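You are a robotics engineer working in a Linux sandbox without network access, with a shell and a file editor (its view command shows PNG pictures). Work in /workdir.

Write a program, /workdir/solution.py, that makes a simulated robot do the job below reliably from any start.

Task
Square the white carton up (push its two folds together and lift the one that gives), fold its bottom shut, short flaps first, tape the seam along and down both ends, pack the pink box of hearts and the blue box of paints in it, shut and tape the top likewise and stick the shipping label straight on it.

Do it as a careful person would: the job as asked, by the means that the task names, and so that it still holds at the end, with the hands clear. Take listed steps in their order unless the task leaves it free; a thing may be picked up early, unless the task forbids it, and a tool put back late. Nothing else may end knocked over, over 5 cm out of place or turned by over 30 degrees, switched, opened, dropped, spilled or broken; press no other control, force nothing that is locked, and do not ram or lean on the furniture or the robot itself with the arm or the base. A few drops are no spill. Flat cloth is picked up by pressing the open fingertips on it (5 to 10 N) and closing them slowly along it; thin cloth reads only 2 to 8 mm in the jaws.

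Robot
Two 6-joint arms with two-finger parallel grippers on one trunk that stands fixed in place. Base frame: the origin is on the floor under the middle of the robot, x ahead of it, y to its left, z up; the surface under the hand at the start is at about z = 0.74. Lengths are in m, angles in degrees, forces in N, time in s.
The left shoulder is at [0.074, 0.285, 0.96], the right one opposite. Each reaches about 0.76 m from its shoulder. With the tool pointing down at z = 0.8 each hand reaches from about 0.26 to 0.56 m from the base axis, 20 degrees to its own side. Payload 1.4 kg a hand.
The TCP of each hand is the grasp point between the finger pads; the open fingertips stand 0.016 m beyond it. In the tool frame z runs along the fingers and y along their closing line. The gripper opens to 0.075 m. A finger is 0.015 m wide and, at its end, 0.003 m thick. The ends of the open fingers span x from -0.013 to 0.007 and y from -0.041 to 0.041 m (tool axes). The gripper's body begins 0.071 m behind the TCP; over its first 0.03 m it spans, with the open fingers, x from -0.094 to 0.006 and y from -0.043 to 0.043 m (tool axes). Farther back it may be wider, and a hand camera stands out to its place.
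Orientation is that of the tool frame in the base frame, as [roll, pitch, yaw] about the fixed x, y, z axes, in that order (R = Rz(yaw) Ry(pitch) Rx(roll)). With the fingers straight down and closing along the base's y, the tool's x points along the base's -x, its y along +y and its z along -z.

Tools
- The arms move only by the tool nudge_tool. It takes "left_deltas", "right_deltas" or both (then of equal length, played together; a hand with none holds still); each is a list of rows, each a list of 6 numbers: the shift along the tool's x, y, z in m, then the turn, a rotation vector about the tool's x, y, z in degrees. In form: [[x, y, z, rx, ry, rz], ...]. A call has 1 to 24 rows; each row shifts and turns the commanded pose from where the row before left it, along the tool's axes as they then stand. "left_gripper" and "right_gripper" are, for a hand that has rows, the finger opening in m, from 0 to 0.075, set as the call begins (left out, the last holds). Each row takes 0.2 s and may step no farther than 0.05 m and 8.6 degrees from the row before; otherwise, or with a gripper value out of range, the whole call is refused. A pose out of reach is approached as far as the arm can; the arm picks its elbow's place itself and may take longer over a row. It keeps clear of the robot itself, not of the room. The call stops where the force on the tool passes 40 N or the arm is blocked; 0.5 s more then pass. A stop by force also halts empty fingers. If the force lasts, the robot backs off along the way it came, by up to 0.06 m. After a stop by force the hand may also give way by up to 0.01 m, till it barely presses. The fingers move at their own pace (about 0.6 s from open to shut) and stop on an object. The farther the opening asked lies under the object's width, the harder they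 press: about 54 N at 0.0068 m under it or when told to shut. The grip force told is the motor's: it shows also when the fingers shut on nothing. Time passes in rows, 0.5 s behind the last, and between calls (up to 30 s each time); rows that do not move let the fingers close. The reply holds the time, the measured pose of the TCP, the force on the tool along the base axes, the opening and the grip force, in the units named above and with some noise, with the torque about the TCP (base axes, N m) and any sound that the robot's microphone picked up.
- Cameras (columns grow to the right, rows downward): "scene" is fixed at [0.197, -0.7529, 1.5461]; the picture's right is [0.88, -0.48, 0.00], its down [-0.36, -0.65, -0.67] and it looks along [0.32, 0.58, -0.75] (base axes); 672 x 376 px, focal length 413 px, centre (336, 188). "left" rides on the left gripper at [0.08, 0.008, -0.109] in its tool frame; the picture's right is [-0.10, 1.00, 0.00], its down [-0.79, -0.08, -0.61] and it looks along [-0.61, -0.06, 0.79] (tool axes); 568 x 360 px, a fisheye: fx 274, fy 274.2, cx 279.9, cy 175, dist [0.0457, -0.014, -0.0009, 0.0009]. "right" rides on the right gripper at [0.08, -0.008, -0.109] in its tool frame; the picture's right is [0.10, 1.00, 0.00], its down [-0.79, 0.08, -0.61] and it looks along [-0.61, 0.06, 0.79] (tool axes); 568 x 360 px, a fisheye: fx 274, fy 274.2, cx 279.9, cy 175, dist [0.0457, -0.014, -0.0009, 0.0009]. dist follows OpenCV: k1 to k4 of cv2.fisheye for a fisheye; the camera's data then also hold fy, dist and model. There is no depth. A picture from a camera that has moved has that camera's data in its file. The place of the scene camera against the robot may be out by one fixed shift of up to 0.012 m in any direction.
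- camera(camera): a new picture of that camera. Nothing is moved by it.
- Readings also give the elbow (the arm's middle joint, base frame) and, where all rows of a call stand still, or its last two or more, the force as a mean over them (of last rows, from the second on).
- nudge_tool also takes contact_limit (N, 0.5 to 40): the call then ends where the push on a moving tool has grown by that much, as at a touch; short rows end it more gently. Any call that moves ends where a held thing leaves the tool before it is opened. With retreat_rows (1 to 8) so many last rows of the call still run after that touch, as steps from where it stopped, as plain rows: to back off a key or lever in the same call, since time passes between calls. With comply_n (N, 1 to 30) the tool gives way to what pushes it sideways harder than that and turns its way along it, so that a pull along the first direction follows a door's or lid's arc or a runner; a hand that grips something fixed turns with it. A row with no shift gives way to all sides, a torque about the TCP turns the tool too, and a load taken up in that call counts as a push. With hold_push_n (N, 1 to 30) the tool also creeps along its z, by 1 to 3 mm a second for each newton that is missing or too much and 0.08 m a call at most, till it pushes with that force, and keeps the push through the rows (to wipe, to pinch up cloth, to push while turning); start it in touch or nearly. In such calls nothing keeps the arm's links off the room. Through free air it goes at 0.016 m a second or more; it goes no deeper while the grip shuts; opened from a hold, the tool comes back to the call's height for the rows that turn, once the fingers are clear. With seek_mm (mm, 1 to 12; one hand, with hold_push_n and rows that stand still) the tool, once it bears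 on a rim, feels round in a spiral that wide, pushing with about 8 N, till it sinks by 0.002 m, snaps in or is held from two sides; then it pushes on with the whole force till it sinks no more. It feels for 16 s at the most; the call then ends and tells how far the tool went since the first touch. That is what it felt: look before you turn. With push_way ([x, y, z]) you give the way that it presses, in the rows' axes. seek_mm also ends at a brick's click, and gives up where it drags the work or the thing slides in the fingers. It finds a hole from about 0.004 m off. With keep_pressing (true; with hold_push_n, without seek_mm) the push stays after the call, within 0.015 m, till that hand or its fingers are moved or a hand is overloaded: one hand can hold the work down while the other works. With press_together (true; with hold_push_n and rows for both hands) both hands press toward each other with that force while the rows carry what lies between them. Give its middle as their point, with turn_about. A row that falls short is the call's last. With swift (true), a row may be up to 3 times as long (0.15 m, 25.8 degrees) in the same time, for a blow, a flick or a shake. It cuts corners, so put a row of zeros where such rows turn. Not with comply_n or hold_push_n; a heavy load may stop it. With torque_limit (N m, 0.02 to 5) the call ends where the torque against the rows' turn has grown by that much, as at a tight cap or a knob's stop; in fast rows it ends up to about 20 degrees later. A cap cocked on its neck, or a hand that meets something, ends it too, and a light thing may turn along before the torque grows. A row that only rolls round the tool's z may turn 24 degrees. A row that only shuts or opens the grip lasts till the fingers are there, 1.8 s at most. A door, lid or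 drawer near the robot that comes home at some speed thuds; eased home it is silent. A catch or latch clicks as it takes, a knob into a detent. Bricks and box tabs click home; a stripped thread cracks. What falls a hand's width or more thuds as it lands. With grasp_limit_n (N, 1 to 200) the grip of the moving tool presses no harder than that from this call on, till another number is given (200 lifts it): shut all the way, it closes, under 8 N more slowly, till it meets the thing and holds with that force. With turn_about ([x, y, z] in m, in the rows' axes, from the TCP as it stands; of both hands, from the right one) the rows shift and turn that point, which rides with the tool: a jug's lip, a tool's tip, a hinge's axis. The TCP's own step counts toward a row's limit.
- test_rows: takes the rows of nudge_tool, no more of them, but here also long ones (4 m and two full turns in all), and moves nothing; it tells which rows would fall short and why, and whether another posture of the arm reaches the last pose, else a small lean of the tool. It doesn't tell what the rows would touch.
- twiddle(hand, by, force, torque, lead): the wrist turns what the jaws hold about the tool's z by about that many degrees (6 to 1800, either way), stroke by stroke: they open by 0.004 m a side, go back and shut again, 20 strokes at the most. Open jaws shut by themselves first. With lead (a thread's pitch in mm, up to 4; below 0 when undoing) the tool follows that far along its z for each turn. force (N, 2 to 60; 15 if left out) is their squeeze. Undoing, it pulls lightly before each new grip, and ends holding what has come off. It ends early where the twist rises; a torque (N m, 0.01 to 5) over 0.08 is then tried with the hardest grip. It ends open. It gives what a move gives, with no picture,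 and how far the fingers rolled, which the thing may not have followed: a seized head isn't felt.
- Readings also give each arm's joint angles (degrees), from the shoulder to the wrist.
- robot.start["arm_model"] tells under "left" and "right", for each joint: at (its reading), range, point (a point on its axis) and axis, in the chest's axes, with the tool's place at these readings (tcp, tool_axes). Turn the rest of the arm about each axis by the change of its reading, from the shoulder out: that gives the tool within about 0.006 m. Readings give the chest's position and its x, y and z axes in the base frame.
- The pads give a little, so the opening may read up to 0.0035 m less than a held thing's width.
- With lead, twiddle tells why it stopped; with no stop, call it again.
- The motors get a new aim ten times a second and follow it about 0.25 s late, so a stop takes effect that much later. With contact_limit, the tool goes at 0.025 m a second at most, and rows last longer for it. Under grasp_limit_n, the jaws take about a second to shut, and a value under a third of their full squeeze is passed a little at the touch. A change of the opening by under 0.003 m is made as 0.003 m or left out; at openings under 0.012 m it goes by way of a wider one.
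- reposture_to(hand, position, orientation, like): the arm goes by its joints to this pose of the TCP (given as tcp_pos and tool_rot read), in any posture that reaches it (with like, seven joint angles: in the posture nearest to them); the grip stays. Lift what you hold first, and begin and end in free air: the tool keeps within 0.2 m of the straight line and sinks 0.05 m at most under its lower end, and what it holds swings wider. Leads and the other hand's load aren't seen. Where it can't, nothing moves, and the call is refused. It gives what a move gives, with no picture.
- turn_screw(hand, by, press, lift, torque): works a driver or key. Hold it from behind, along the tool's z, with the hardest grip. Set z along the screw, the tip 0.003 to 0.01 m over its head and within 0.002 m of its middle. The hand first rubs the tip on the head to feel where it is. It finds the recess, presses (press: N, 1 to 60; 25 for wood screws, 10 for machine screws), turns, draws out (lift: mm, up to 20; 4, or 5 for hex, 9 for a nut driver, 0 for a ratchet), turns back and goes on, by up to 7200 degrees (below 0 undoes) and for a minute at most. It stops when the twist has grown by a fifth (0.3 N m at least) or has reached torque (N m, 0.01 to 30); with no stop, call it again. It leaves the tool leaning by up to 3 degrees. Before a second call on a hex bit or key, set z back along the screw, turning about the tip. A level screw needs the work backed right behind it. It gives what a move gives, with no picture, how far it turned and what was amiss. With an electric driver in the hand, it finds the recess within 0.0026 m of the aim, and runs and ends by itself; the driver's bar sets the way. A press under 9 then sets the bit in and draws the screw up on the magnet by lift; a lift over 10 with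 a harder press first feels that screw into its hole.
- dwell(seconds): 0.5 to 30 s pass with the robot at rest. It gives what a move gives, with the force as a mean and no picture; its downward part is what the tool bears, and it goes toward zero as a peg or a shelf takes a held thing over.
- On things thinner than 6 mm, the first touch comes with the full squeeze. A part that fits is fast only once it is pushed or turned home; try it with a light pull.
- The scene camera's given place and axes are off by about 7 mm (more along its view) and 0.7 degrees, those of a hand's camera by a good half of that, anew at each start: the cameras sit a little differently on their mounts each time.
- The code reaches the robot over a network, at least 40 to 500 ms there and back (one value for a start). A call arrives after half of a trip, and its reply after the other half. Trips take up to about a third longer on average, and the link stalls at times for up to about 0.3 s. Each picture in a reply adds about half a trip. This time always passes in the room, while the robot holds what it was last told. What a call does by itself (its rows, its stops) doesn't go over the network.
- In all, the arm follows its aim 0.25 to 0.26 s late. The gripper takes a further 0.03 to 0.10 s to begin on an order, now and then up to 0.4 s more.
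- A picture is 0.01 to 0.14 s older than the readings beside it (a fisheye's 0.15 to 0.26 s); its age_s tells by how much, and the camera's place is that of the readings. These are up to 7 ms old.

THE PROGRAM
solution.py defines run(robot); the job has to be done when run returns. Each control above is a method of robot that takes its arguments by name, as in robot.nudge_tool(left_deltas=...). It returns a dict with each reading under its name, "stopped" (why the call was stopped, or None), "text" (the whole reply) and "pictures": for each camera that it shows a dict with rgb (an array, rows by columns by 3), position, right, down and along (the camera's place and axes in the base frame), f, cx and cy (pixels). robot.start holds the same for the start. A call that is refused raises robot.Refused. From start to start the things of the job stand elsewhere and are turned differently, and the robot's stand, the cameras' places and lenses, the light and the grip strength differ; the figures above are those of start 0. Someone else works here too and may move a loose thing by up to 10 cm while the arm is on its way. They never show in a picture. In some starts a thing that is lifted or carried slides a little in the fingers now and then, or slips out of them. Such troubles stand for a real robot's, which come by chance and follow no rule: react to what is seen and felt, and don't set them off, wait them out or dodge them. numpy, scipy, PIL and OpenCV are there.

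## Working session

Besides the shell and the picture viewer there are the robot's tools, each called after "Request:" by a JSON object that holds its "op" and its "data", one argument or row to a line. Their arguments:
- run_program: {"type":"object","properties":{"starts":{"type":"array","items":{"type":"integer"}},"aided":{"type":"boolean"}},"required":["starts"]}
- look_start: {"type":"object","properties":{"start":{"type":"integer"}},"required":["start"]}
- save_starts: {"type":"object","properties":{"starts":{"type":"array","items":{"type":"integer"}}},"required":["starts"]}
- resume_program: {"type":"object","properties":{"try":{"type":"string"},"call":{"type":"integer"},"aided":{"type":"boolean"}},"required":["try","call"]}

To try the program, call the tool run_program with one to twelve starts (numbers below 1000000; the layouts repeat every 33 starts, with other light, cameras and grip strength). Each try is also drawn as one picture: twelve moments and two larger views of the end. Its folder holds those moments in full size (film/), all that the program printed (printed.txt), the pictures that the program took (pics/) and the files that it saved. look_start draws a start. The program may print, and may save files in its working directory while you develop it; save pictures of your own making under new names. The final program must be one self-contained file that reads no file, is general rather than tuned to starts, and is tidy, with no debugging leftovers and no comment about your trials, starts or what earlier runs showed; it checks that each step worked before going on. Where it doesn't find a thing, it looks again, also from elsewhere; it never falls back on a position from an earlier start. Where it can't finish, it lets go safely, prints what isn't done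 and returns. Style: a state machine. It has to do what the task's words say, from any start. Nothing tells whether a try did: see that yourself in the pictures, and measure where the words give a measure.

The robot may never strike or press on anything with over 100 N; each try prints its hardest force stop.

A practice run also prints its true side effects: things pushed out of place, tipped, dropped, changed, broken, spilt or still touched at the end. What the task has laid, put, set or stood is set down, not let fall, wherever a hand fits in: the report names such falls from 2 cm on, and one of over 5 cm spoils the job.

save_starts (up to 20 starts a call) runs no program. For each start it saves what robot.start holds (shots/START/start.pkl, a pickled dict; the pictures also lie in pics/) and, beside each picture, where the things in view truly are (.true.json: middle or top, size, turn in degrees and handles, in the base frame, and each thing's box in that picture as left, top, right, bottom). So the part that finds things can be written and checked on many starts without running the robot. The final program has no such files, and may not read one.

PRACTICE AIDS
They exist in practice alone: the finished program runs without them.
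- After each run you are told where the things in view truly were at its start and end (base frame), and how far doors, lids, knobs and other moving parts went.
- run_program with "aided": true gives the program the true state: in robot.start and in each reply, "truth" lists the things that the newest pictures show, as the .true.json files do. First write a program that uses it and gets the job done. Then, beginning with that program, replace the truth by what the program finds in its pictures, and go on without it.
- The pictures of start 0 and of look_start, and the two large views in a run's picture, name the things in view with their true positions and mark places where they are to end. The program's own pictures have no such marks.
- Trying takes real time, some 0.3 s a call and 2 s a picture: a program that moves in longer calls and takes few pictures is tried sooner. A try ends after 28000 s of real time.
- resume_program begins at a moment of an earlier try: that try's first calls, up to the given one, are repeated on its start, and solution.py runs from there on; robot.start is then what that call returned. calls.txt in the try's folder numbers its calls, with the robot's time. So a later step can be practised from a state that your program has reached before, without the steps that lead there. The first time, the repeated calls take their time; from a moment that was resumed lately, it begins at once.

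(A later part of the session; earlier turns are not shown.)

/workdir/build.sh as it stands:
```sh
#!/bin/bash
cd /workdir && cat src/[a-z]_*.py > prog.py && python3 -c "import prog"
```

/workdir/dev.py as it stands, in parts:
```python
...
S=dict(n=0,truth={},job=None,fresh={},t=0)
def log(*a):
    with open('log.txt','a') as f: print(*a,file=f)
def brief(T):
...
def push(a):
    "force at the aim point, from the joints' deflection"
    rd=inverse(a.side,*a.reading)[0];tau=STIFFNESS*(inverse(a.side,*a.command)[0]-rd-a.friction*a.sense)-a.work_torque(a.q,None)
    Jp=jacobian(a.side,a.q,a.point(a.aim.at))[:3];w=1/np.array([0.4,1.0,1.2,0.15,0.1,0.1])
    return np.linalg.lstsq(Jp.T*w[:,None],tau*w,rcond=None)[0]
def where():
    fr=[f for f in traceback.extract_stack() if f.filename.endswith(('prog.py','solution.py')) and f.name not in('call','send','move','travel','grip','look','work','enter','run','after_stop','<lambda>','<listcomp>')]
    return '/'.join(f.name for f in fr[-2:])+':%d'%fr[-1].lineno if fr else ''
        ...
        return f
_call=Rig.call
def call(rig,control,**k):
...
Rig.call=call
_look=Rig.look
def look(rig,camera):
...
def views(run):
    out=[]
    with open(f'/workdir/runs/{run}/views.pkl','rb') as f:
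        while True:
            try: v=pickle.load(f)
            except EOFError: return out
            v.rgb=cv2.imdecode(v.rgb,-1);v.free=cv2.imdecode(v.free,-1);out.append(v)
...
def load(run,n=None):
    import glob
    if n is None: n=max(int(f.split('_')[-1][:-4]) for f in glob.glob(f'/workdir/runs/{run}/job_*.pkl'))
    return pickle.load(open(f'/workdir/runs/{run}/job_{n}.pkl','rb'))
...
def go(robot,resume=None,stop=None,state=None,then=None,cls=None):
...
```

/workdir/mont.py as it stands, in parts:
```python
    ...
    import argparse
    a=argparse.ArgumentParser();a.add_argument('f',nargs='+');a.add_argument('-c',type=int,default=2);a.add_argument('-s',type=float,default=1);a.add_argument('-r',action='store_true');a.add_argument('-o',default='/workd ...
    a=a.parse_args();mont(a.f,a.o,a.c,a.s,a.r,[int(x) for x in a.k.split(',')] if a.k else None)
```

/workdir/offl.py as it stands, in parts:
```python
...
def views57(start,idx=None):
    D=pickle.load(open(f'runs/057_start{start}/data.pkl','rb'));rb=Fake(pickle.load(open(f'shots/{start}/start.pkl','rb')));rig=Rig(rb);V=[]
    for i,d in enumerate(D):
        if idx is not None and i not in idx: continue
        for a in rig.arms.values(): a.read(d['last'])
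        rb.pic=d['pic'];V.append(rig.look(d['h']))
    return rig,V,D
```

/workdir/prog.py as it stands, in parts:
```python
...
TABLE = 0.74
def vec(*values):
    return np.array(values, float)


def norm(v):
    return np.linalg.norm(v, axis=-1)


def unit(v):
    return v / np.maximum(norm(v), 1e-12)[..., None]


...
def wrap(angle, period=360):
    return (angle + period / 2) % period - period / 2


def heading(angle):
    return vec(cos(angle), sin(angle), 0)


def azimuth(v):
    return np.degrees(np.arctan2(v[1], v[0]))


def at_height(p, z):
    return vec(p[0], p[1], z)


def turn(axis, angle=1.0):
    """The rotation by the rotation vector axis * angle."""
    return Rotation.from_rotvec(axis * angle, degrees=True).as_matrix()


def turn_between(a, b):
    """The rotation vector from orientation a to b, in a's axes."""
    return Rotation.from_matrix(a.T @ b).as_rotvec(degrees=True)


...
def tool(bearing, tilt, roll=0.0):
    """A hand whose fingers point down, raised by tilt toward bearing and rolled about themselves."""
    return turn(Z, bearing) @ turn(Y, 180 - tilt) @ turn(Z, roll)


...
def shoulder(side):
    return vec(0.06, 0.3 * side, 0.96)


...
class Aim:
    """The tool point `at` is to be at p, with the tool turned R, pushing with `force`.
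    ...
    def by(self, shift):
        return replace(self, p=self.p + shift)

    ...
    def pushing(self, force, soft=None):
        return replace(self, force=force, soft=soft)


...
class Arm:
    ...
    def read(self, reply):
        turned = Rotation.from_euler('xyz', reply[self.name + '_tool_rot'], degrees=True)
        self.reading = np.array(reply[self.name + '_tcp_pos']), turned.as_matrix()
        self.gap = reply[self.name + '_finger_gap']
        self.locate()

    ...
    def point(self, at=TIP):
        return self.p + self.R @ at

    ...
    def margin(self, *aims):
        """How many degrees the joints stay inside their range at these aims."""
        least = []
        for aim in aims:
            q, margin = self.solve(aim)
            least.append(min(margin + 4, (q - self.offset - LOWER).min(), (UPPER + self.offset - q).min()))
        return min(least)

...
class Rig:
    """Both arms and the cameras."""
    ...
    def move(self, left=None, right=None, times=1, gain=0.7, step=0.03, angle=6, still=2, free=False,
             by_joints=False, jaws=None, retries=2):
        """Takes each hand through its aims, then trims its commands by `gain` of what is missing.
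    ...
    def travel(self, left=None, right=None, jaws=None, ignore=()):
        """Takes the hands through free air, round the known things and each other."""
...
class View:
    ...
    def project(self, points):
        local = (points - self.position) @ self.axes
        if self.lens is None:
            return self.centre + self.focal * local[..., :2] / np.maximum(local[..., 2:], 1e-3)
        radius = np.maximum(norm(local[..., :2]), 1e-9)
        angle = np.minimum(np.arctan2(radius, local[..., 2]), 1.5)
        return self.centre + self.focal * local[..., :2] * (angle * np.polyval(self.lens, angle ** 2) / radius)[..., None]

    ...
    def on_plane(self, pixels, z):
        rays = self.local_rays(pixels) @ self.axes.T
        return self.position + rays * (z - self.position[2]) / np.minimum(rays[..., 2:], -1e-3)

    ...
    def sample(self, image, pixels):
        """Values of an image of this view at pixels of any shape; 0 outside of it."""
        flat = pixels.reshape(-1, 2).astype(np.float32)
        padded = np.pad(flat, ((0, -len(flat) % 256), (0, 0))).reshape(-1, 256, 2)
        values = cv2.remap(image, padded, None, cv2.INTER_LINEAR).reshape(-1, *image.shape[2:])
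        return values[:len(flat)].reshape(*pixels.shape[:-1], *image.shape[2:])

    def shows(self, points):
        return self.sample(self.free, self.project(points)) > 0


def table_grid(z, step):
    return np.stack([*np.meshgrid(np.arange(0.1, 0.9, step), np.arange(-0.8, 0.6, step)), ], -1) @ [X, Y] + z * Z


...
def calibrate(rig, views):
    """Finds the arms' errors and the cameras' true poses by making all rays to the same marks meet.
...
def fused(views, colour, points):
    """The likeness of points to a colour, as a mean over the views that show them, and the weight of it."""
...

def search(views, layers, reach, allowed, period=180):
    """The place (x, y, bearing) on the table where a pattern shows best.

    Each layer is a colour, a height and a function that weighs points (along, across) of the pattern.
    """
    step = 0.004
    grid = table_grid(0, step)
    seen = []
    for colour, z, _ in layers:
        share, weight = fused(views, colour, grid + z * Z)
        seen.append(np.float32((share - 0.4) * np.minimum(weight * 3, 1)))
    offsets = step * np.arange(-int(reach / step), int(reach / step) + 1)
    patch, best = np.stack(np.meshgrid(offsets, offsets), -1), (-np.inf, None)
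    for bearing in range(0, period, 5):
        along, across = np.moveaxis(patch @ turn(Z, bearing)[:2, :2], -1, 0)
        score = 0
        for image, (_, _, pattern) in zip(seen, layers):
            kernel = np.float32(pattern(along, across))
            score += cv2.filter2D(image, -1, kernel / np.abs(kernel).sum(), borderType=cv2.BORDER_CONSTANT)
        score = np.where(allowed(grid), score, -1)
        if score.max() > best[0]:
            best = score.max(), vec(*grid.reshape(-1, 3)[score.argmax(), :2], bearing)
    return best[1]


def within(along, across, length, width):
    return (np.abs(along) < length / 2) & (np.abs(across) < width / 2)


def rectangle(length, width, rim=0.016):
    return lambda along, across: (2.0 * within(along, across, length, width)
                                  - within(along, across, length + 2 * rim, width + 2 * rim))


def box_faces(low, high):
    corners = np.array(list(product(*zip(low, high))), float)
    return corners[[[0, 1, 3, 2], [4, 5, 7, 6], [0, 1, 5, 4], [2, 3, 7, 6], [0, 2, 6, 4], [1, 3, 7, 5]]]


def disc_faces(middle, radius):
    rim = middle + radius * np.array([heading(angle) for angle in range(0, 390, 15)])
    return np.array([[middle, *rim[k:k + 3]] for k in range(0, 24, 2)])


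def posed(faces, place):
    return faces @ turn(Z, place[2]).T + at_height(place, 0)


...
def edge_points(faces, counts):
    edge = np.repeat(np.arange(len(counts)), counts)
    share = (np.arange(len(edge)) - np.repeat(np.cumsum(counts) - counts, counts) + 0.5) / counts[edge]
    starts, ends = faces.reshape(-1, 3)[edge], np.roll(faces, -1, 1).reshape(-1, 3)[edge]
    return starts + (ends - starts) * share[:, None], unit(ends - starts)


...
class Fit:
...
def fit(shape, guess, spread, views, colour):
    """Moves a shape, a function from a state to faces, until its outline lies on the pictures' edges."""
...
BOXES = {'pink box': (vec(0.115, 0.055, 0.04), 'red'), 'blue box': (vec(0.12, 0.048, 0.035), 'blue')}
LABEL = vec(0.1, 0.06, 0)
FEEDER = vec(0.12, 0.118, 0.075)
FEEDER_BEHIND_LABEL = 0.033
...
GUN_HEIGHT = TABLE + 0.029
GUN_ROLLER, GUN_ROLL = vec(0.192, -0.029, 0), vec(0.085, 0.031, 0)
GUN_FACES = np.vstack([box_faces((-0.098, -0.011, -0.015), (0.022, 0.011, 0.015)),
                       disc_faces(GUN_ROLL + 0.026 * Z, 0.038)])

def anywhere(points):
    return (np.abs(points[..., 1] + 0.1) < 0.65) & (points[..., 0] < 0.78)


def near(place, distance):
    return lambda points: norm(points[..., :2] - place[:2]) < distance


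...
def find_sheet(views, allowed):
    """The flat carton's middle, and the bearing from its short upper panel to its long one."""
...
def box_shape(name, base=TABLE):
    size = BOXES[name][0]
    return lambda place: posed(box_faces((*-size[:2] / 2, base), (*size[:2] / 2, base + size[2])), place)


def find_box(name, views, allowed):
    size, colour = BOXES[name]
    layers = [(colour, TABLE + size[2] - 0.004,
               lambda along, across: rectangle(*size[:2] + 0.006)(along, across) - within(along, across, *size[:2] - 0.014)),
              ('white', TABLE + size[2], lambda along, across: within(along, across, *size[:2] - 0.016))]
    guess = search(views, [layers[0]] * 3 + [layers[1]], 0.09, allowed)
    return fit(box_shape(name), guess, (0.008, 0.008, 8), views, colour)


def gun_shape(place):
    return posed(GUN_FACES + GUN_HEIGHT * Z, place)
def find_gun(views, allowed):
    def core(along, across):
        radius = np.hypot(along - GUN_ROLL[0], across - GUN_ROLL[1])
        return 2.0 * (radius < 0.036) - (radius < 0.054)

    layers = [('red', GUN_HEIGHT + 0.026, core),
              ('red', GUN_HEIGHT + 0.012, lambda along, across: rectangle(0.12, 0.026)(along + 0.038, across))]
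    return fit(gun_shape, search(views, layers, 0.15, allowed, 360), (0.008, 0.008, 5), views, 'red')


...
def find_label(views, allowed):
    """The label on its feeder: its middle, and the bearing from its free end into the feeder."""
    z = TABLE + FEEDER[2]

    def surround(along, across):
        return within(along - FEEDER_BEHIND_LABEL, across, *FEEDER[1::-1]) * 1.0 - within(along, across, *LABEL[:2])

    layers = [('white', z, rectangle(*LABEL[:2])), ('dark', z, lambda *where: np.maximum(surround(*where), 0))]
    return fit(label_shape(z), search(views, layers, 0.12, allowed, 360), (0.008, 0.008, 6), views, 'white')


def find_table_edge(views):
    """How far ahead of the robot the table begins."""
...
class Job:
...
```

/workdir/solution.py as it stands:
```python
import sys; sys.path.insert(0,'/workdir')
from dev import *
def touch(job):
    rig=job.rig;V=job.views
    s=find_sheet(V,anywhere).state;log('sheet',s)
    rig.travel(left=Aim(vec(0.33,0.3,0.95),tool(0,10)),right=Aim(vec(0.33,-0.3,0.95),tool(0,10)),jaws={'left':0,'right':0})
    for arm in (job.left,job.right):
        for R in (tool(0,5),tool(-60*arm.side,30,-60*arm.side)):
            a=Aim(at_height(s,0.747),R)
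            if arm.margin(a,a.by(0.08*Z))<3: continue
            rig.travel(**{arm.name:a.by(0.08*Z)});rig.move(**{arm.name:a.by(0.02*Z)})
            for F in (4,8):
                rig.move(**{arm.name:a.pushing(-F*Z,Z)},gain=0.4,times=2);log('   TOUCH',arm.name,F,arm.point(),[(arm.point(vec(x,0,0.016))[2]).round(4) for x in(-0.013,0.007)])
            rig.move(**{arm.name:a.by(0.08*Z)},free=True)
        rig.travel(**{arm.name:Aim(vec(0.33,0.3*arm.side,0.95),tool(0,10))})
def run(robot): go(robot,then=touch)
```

Request:
{"op": "run_program", "data": {
  "starts": [18],
  "aided": true
}}

```text
start 18: the program ran to its end; ended at 98 s after 52 calls; force stops 0; side effects: none; picture: runs/058_start18/film.png
truly, at the start (base frame, m): white carton middle [0.378, -0.111, 0.742], turned -94.0 degrees; pink box of hearts middle [0.339, 0.121, 0.76], turned 117.0 degrees; white carton inside top [0.334, -0.108, 0.813], turned -94.0 degrees; blue box of paints middle [0.488, 0.243, 0.757], turned -82.0 degrees; shipping label middle [0.629, 0.124, 0.815], turned -79.0 degrees; white carton front bottom flap middle [0.292, -0.105, 0.742], turned to 0.0 degrees (shut 90.0, open 0.0); white carton left bottom flap middle [0.298, -0.076, 0.748], turned to 0.0 degrees (shut 90.0, open 0.0); white carton back bottom flap middle [0.283, -0.245, 0.751], turned to 0.0 degrees (shut 90.0, open 0.0); white carton left wall middle [0.38, -0.081, 0.748], turned to 2.0 degrees (shut 90.0, open 0.0); white carton back wall middle [0.37, -0.25, 0.751], turned to 178.0 degrees (shut 90.0, open 0.0); white carton right bottom flap middle [0.285, -0.275, 0.744], turned to -0.0 degrees (shut 90.0, open 0.0); white carton right wall middle [0.368, -0.281, 0.744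], turned to 2.0 degrees (shut 90.0, open 0.0); white carton left top flap middle [0.463, -0.086, 0.748], turned to 0.0 degrees (shut 90.0, open 0.0); white carton front top flap middle [0.465, -0.116, 0.742], turned to 0.0 degrees (shut 90.0, open 0.0); white carton back top flap middle [0.456, -0.256, 0.751], turned to 0.0 degrees (shut 90.0, open 0.0); red tape gun middle [0.455, -0.464, 0.769], turned 21.0 degrees
truly, at the end (base frame, m): pink box of hearts middle [0.339, 0.121, 0.76], turned 117.0 degrees; white carton inside top [0.335, -0.106, 0.813], turned -94.0 degrees; blue box of paints middle [0.488, 0.243, 0.757], turned -82.0 degrees; shipping label middle [0.629, 0.124, 0.815], turned -79.0 degrees; white carton back bottom flap middle [0.284, -0.243, 0.751], turned to 0.0 degrees (shut 90.0, open 0.0); white carton right bottom flap middle [0.286, -0.273, 0.744], turned to -0.0 degrees (shut 90.0, open 0.0); white carton back wall middle [0.37, -0.249, 0.751], turned to 178.0 degrees (shut 90.0, open 0.0); white carton right wall middle [0.368, -0.279, 0.744], turned to 2.0 degrees (shut 90.0, open 0.0); white carton back top flap middle [0.456, -0.254, 0.751], turned to 0.0 degrees (shut 90.0, open 0.0); white carton front bottom flap middle [0.293, -0.104, 0.742], turned to 0.1 degrees (shut 90.0, open 0.0); red tape gun middle [0.455, -0.464, 0.769], turned 21.0 degrees; white carton left bottom flap middle [0.299, -0.074, 0.748], turned to 0.0 degrees (shut 90.0, open 0.0); white carton left wall middle [0.381, -0.079, 0.748], turned to 2.0 degrees (shut 90.0, open 0.0); white carton front top flap middle [0.465, -0.115, 0.742], turned to 0.0 degrees (shut 90.0, open 0.0); white carton left top flap middle [0.463, -0.084, 0.748], turned to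 0.0 degrees (shut 90.0, open 0.0); label feeder middle [0.662, 0.13, 0.777], turned -79.0 degrees
truly, parts that move: white carton front bottom flap turns from 90 (shut) to 0 (open) degrees: 0 at the start, 0 to 0.1 on the way, 0.1 at the end; white carton left bottom flap turns from 90 (shut) to 0 (open) degrees: 0 at the start, 0 to 0 on the way, 0 at the end; white carton back bottom flap turns from 90 (shut) to 0 (open) degrees: 0 at the start, 0 to 0 on the way, 0 at the end; white carton left wall turns from 90 (shut) to 0 (open) degrees: 2 at the start, 2 to 2 on the way, 2 at the end; white carton back wall turns from 90 (shut) to 0 (open) degrees: 178 at the start, 178 to 178 on the way, 178 at the end; white carton right bottom flap turns from 90 (shut) to 0 (open) degrees: -0 at the start, -0 to -0 on the way, -0 at the end; white carton right wall turns from 90 (shut) to 0 (open) degrees: 2 at the start, 2 to 2 on the way, 2 at the end; white carton left top flap turns from 90 (shut) to 0 (open) degrees: 0 at the start, 0 to 0 on the way, 0 at the end
```

```bash
cd /workdir && ./lg; wc -l runs/058_start18/calls.txt
```

```text
== #0 0s survey
#1 3s survey:1061 l e[0 0 -1] 0d F[-13 -8 -2] g75 r e[1 0 -1] 0d F[-19 -8 -40] g75 BW=178 |378 -111 742 y-94 t0
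#4 8s survey:1061 l e[-4 -6 3] 1d F[74 11 -136] g75 r e[1 -2 4] 1d F[0 59 165] g75 BW=178 |378 -111 742 y-94 t0
#7 13s survey:1061 l e[-1 -1 -3] 1d F[-68 -64 68] g75 r e[-2 0 0] 0d F[12 -92 87] g75 BW=178 |378 -111 742 y-94 t0
#10 18s survey:1061 l e[-1 0 0] 0d F[9 6 26] g75 r e[-1 -1 2] 1d F[61 97 -150] g75 BW=178 |378 -111 742 y-94 t0
#13 22s survey:1061 l e[-2 -1 -2] 0d F[1 -7 5] g75 r e[-3 1 -5] 1d F[-6 -19 54] g75 BW=178 |378 -111 742 y-94 t0
#16 26s survey:1061 l e[2 -2 -2] 0d F[-30 62 31] g75 r e[-2 2 -6] 1d F[-12 45 44] g75 BW=178 |378 -111 742 y-94 t0
#19 30s survey:1061 l e[1 1 0] 1d F[-9 65 114] g75 r e[0 -1 1] 1d F[-57 -80 63] g75 BW=178 |378 -111 742 y-94 t0
#22 36s survey:1061 l e[0 -2 -3] 0d F[-9 -32 0] g75 r e[-3 -1 0] 0d F[48 28 -1] g75 BW=178 |378 -111 742 y-94 t0
#25 39s survey:1061 l e[-1 1 0] 0d F[5 3 -6] g75 r e[-1 -1 1] 0d F[18 -1 -47] g75 BW=178
sheet [  0.378  -0.188 -93.489]
#29 51s touch:6 l e[0 -1 -1] 0d F[-1 -17 -30] g0 r e[-1 -1 1] 0d F[13 -14 -39] g0 BW=178
#30 56s touch:11 l e[-2 -1 3] 0d F[1 165 194] g0 BW=178
#31 58s touch:11 l e[-1 1 -4] 1d F[-6 13 18] g0 BW=178
#32 60s touch:13 l e[-3 4 10] 1d F[0 1 1] g0 BW=178
#33 61s touch:13 l e[-2 2 10] 1d F[0 0 -3] g0 BW=178
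   TOUCH left 4 [ 0.375 -0.187  0.757] [np.float64(0.7596), np.float64(0.7547)]
#34 62s touch:13 l e[-3 1 10] 1d F[2 -2 -5] g0 BW=178
#35 64s touch:13 l e[-3 0 10] 1d F[1 -1 -9] g0 BW=178
   TOUCH left 8 [ 0.374 -0.188  0.757] [np.float64(0.7598), np.float64(0.755)]
#36 66s touch:14 l e[3 0 1] 1d F[8 -18 -30] g0 BW=178
#37 71s touch:15 l e[-2 1 -1] 0d F[24 -47 -74] g0 BW=178
#38 74s touch:11 r e[0 -2 0] 0d F[-4 -20 106] g0 BW=178
#39 76s touch:11 r e[-6 -2 -3] 1d F[-4 -3 43] g0 BW=178
#40 77s touch:13 r e[1 0 11] 0d F[-1 0 3] g0 BW=178
#41 78s touch:13 r e[-4 -2 4] 1d F[0 0 7] g0 BW=178
   TOUCH right 4 [ 0.374 -0.191  0.751] [np.float64(0.7519), np.float64(0.7504)]
#42 80s touch:13 r e[-4 -1 4] 1d F[0 0 -2] g0 BW=178
#43 81s touch:13 r e[-4 -2 4] 1d F[1 0 -6] g0 BW=178
   TOUCH right 8 [ 0.374 -0.19   0.751] [np.float64(0.7513), np.float64(0.7499)]
#44 83s touch:14 r e[2 -1 4] 0d F[8 5 -68] g0 BW=178
#45 85s touch:11 r e[-2 -1 -1] 0d F[-1 22 -86] g0 BW=178
#46 87s touch:11 r e[-5 0 -3] 1d F[-12 -17 35] g0 BW=178
#47 88s touch:13 r e[-9 -4 7] 2d F[-1 -1 7] g0 BW=178
#48 90s touch:13 r e[-9 -2 6] 2d F[1 0 -3] g0 BW=178
   TOUCH right 4 [ 0.368 -0.191  0.753] [np.float64(0.7551), np.float64(0.7509)]
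#49 91s touch:13 r e[-9 -2 6] 2d F[3 2 -5] g0 BW=178
#50 92s touch:13 r e[-9 -2 5] 2d F[4 4 -12] g0 BW=178
   TOUCH right 8 [ 0.369 -0.191  0.752] [np.float64(0.7546), np.float64(0.7503)]
#51 94s touch:14 r e[1 -2 0] 1d F[22 23 -54] g0 BW=178
#52 97s touch:15 r e[0 0 3] 0d F[31 25 -107] g0 BW=178
52 runs/058_start18/calls.txt
```

```bash
cd /workdir && python3 - <<'E'
s=open('dev.py').read()
a=s.index("_call=Rig.call");b=s.index("_look=Rig.look")
s=s[:a]+'''_call=Rig.call;_send=Rig.send
def call(rig,control,**k):
    reply=_call(rig,control,**k)
    S.setdefault('odd',[]).extend(l[:150] for l in reply['text'].split('\\n') if not l.startswith(('left_','right_','time_s','chest','left joints','right joints','stops so')))
    return reply
def send(rig,poses,jaws,**k):
    r=_send(rig,poses,jaws,**k);o=[]
    for h in poses:
        a=rig.arms[h];A=a.aim
        o.append(f"{h[0]} e{((a.point(A.at)-A.p)*1000).round().astype(int).tolist()} {norm(turn_between(A.R,a.R)):.0f}d F{push(a).round().astype(int).tolist()} g{a.gap*1e3:.0f}".replace(', ',' '))
    odd=S.pop('odd',[])
    log(f"#{S['n']} {S['t']:.0f}s {where()}",' '.join(o),brief(S['fresh']),*(['>>',odd] if odd else []))
    return r
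Rig.call=call;Rig.send=send
'''+s[b:]
open('dev.py','w').write(s)
E
cat > ov.py <<'E'
from dev import *
def ortho(V,z,step=0.002):
    g=table_grid(z,step);tot=np.zeros(g.shape,np.float32);w=np.zeros(g.shape[:2],np.float32)
    for v in V:
        px=v.project(g);s=v.sample(v.free,px)*np.float32(unit(v.position-g)[...,2]**2);tot+=s[...,None]*v.sample(v.rgb,px);w+=s
    return (tot/np.maximum(w,1e-3)[...,None])[...,::-1].astype(np.uint8)
def up(im): return np.ascontiguousarray(np.swapaxes(im,0,1)[::-1,::-1])
def like(V,c,z,step=0.002): return cv2.cvtColor((fused(V,c,table_grid(z,step))[0]*255).astype(np.uint8),cv2.COLOR_GRAY2BGR)
def overlay(v,shapes,scale=1.5,col=(0,200,0)):
    im=cv2.resize(v.rgb[...,::-1],None,fx=scale,fy=scale,interpolation=cv2.INTER_CUBIC)
    for f in shapes:
        p=edge_points(f,np.ceil(norm(np.roll(f,-1,1)-f).ravel()/0.005+1e-6).astype(int))[0]
        for u in v.project(p):
            if np.abs(u).max()<2000: cv2.circle(im,tuple(((u+0.5)*scale-0.5).round().astype(int)),0,col,-1)
    cv2.putText(im,f"{getattr(v,'n','')} {v.camera}",(4,14),0,0.5,(0,255,255),1)
    return im
def tile(ims,cols=2,out='/workdir/v/m.png'):
    H=max(i.shape[0] for i in ims);W=max(i.shape[1] for i in ims);ims=[cv2.copyMakeBorder(i,0,H-i.shape[0],0,W-i.shape[1],0) for i in ims]
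    while len(ims)%cols: ims.append(np.zeros_like(ims[0]))
    cv2.imwrite(out,np.vstack([np.hstack(ims[i:i+cols]) for i in range(0,len(ims),cols)]))
E
python3 - <<'E'
from ov import *
job=load('058_start18')[0];V=job.views
tile([up(ortho(V,0.775)),up(ortho(V,0.815)),up(like(V,'blue',0.771)),up(like(V,'white',0.815)),up(like(V,'red',0.776)),up(like(V,'dark',0.815))])
E
```

```text
(no output)
```

View /workdir/v/m.png

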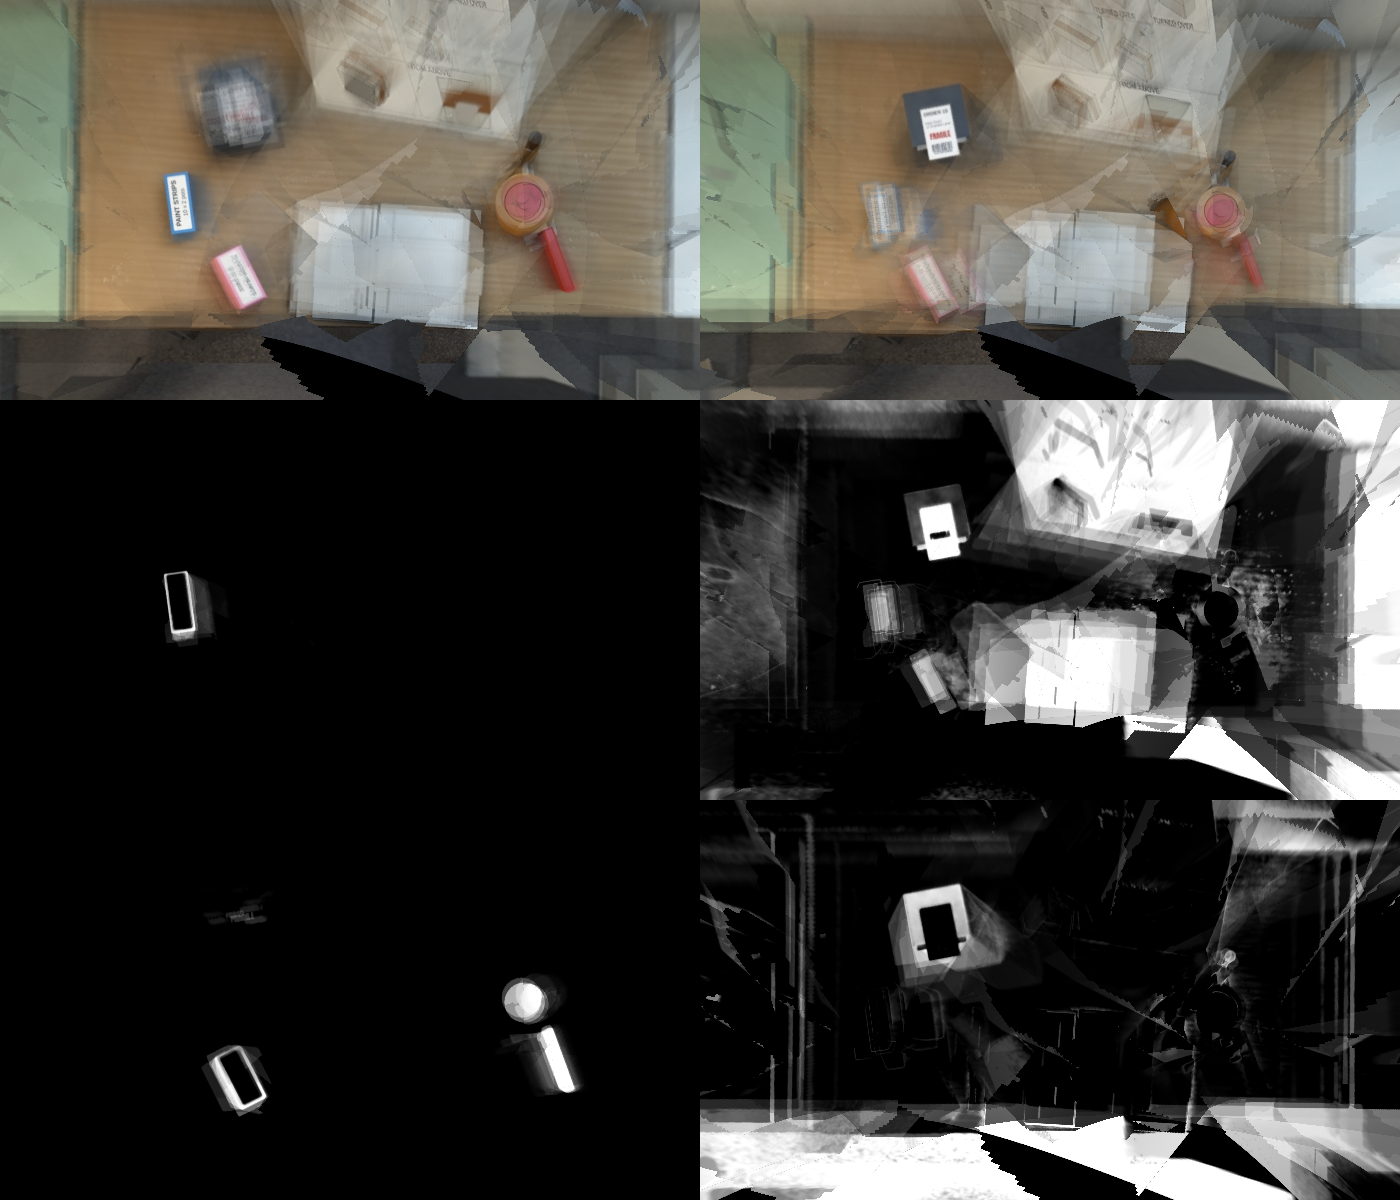

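```bash
cd /workdir && cat > ed.py <<'E'
def sub(f,a,b,n=1):
    f='/workdir/src/'+[x for x in __import__('os').listdir('/workdir/src') if x.startswith(f)][0];s=open(f).read();assert s.count(a)>=1,(f,a);open(f,'w').write(s.replace(a,b) if n==0 else s.replace(a,b,n))
def put(f,name,text):
    "replaces the function or method of that name"
    import re
    f='/workdir/src/'+[x for x in __import__('os').listdir('/workdir/src') if x.startswith(f)][0];L=open(f).read().split('\n')
    i=[k for k,l in enumerate(L) if re.match(r'\s*(def|class) '+name+r'[(:]',l)];assert len(i)==1,(name,i);i=i[0];ind=len(L[i])-len(L[i].lstrip());j=i+1
    while j<len(L) and (not L[j].strip() or len(L[j])-len(L[j].lstrip())>ind): j+=1
    while not L[j-1].strip(): j-=1
    new=text.strip('\n').split('\n') if text else []
    if not new:
        while j<len(L) and not L[j].strip(): j+=1
    open(f,'w').write('\n'.join(L[:i]+new+L[j:]))
E
python3 - <<'E'
from ed import *
put('d','search','''
def search(views, layers, reach, allowed, period=180):
    """The place (x, y, bearing) on the table where all layers of a pattern show best.

    A layer is a colour, a height, and a function that tells where (along, across) the colour is to be (above 0)
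    and not to be (below 0).
    """
    step = 0.003
    grid = table_grid(0, step)
    barred = ~allowed(grid)
    seen = [fused(views, colour, grid + z * Z) for colour, z, _ in layers]
    offsets = step * np.arange(-int(reach / step), int(reach / step) + 1)
    patch, best = np.stack(np.meshgrid(offsets, offsets), -1), (-np.inf, None)
    for bearing in range(0, period, 5):
        along, across = np.moveaxis(patch @ turn(Z, bearing)[:2, :2], -1, 0)
        score = 1
        for (share, weight), (_, _, pattern) in zip(seen, layers):
            sign = np.sign(np.float32(pattern(along, across)))
            kernel = sign / np.float32(np.where(sign > 0, (sign > 0).sum(), max((sign < 0).sum(), 1)))
            image = 0.3 + (share - 0.3) * np.minimum(weight * 5, 1)
            score = score * np.maximum(cv2.filter2D(image, -1, kernel), 0)
        score[barred] = -1
        if score.max() > best[0]:
            best = score.max(), vec(*grid.reshape(-1, 3)[score.argmax(), :2], bearing)
    return best[1]
''')
put('e','find_box','''
def find_box(name, views, allowed):
    size, colour = BOXES[name]

    def border(along, across):
        return rectangle(*size[:2] + 0.004, 0.03)(along, across) - 2 * within(along, across, *size[:2] - 0.012)

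    layers = [(colour, TABLE + size[2] - 0.002, border), ('white', TABLE + size[2], rectangle(*size[:2] - 0.014, 0.008))]
    return fit(box_shape(name), search(views, layers, 0.1, allowed), (0.008, 0.008, 8), views, colour)
''')
sub('e',"lambda *where: np.maximum(surround(*where), 0))]","surround)]")
sub('e',"        return within(along - FEEDER_BEHIND_LABEL, across, *FEEDER[1::-1]) * 1.0 - within(along, across, *LABEL[:2])","        return within(along - FEEDER_BEHIND_LABEL, across, *FEEDER[1::-1]) - 2.0 * within(along, across, *LABEL[:2])")
E
./build.sh; cat > t3.py <<'E'
from ov import *
import time,sys
def truth_places(T):
    c=T['white carton'];tp={'sheet':vec(*(c['centre']+0.07*heading(c['yaw']))[:2],c['yaw'])}
    for n,k in(('pink box','pink box of hearts'),('blue box','blue box of paints'),('label','shipping label')): tp[n]=vec(*T[k]['centre'][:2],T[k]['yaw']+90)
    g=T['red tape gun'];tp['gun']=vec(*(g['centre']+turn(Z,g['yaw'])@vec(-0.057,-0.016,0))[:2],g['yaw']);return tp
def test(name,V,T):
    t=time.time();tp=truth_places(T)
    F={'sheet':find_sheet(V,anywhere),'gun':find_gun(V,anywhere),'label':find_label(V,anywhere)}
    for n in BOXES: F[n]=find_box(n,V,lambda p:anywhere(p)&~near(F['gun'].state,0.17)(p))
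    k=['sheet','label','pink box','blue box'];A=np.array([F[n].state[:2]@[1,1j] for n in k]);B=np.array([tp[n][:2]@[1,1j] for n in k]);r=np.vdot(A-A.mean(),B-B.mean());sc=abs(r)/np.vdot(A-A.mean(),A-A.mean()).real;r/=abs(r)
    o=f'{name} {time.time()-t:.0f}s edge {find_table_edge(V):.2f} rot {np.angle(r,True):.1f} sc {sc:.3f}'
    for n,f in F.items():
        e=((f.state[:2]@[1,1j]-A.mean())*r+B.mean()-tp[n][:2]@[1,1j])*np.exp(-1j*np.radians(tp[n][2]))*1e3
        o+=f" | {n[:3]} {e.real:.0f} {e.imag:.0f} {wrap(f.state[2]+np.angle(r,True)-tp[n][2],180 if 'box' in n else 360):.1f} s{f.support:.2f}"
    print(o);return F
if __name__=='__main__':
  if len(sys.argv)>1:
    for r in sys.argv[1:]:
        V=views(r)[:19];T={}
        for v in V: T.update(v.truth)
        job=Job.__new__(Job);job=load(r,0)[0];calibrate(job.rig,V);test(r,V,T)
  else:
    from offl import views57
    import prog;prog.Rig.look=__import__('dev')._look
    rng=np.random.default_rng(0)
    for s in(8,18,29):
        idx=[0,*(1+rng.choice(29,10,replace=False)),*(30+rng.choice(30,10,replace=False))]
        rig,V,D=views57(s,idx);calibrate(rig,V);T={}
        for d in D: T.update({t['name']:t for t in d['truth']})
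        test(s,V,T)
E
python3 t3.py; python3 t3.py 058_start18
```

```text
8 9s edge 0.30 rot 0.7 sc 0.994 | she 2 -0 0.7 s0.97 | gun 5 -4 -1.4 s0.94 | lab 0 0 -179.7 s0.99 | pin -0 -0 0.5 s0.97 | blu -1 1 -0.2 s0.99
18 8s edge 0.25 rot 0.1 sc 0.995 | she 2 -0 -0.1 s0.96 | gun 6 -2 -1.7 s0.90 | lab 0 -0 0.2 s0.98 | pin -0 -1 0.0 s0.95 | blu 0 1 0.3 s0.97
29 9s edge 0.24 rot -0.5 sc 0.991 | she 3 -0 1.0 s0.96 | gun 4 -4 -1.7 s0.92 | lab 1 0 0.1 s1.00 | pin -0 1 -0.0 s0.91 | blu -0 2 -0.4 s0.96
058_start18 7s edge 0.25 rot 0.1 sc 0.992 | she 3 -0 0.6 s0.86 | gun 4 -1 -1.9 s0.89 | lab 0 0 -0.4 s0.99 | pin -1 -2 -0.1 s0.88 | blu 0 1 -0.3 s1.00
```

```bash
cd /workdir && python3 - <<'E'
from ed import *
sub('d',"def search(views, layers, reach, allowed, period=180):","def search(views, layers, reach, allowed, bearings=range(0, 180, 5)):")
sub('d',"for bearing in range(0, period, 5):","for bearing in bearings:")
sub('e',"0.15, allowed, 360)","0.15, allowed, range(0, 360, 5))")
sub('e',"0.12, allowed, 360)","0.12, allowed, range(-75, 76, 5))")
E
./build.sh; cat > t8.py <<'E'
from t3 import *
job=load('058_start18')[0];V=job.views;g=find_gun(V,anywhere).state
def sh(s): return posed(np.vstack([box_faces((-0.0365-s[7]/2,-s[8]/2,-s[9]/2),(-0.0365+s[7]/2,s[8]/2,s[9]/2)),disc_faces(vec(s[3],s[4],s[5]),s[6])])+GUN_HEIGHT*Z,s[:3])
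f=fit(sh,[*g,0.085,0.031,0.026,0.038,0.12,0.022,0.03],[.008,.008,4,.008,.008,.004,.004,.004,.002,.003],V,'red');np.set_printoptions(precision=4);print(g,f)
I=sorted(range(19),key=lambda i:norm(V[i].position-at_height(g,0.77))-V[i].shows(at_height(g,0.77)[None])[0])[:4]
tile([overlay(V[i],[sh(f.state)],1.3) for i in I])
E
python3 t8.py
```

```text
[ 0.4158 -0.5027 18.9802] Fit(state=array([ 0.4135, -0.503 , 20.0957,  0.0879,  0.0274,  0.0248,  0.0367,  0.1279,  0.0196,  0.0293]), support=np.float64(0.9445865302642796), doubt=array([0.0003, 0.0003, 0.3206, 0.0006, 0.0009, 0.0005, 0.0003, 0.0006, 0.0006, 0.0006]))
```

View /workdir/v/m.png

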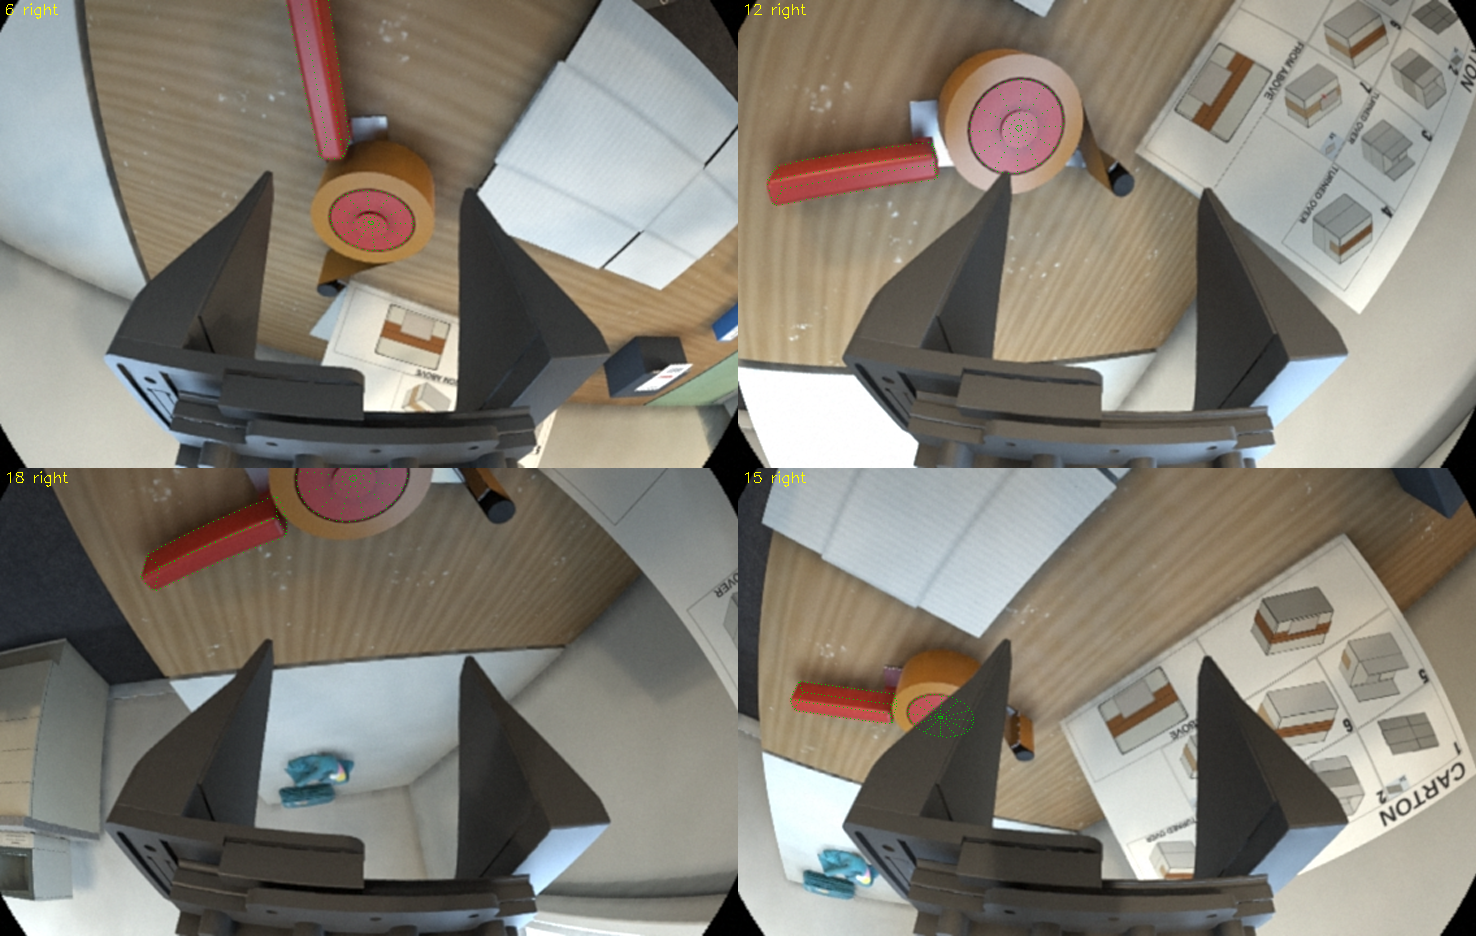

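```bash
cd /workdir && python3 - <<'E'
from ed import *
sub('e',"vec(0.085, 0.031, 0)","vec(0.088, 0.0275, 0)")
sub('e',"box_faces((-0.098, -0.011, -0.015), (0.022, 0.011, 0.015))","box_faces((-0.1, -0.0105, -0.015), (0.027, 0.0105, 0.015))")
sub('e',"disc_faces(GUN_ROLL + 0.026 * Z, 0.038)","disc_faces(GUN_ROLL + 0.025 * Z, 0.037)")
E
./build.sh; python3 - <<'E'
from t3 import *
job=load('058_start18')[0];V={v.n:v for v in job.views};g=find_gun(job.views,anywhere).state
for z in(0.793,0.797):
  print([((V[n].on_plane(np.array([px])/1.3,z)[0]-at_height(g,0))@turn(Z,g[2])).round(4) for n,px in((12,(1121-738,182.)),(18,(500.,511-468)),(15,(1023-738.,753-468)))])
E
cat > solution.py <<'E'
import sys; sys.path.insert(0,'/workdir')
from dev import *
def turn_test(job):
    rig=job.rig;arm=job.right
    s=find_sheet(job.views,anywhere).state;log('sheet',s)
    m=at_height(s,0.749);b=azimuth(m-shoulder(-1));d=np.clip(wrap(-90-s[2]),-8,8)
    t=next(t for t in (0,5,10,15,20,25) if arm.margin(Aim(m+0.06*Z,tool(b,t)))>8)
    a=Aim(m,tool(b,t))
    rig.travel(left=Aim(vec(0.33,0.3,0.95),tool(0,10)),right=a.by(0.06*Z));rig.move(right=a.by(0.015*Z))
    rig.move(right=a.pushing(-10*Z,Z),gain=0.4,times=2);log('   tilt',t,'turn',d)
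    rig.move(right=Aim(m,tool(b+d,t)).pushing(-10*Z,Z),gain=0.6,times=2)
    rig.move(right=Aim(m+0.06*Z,tool(b+d,t)),free=True)
def run(robot): go(robot,then=turn_test)
E
```

```text
[array([ 0.191, -0.03 ,  0.793]), array([ 0.193, -0.033,  0.793]), array([ 0.191, -0.029,  0.793])]
[array([ 0.188, -0.028,  0.797]), array([ 0.191, -0.03 ,  0.797]), array([ 0.19 , -0.023,  0.797])]
```

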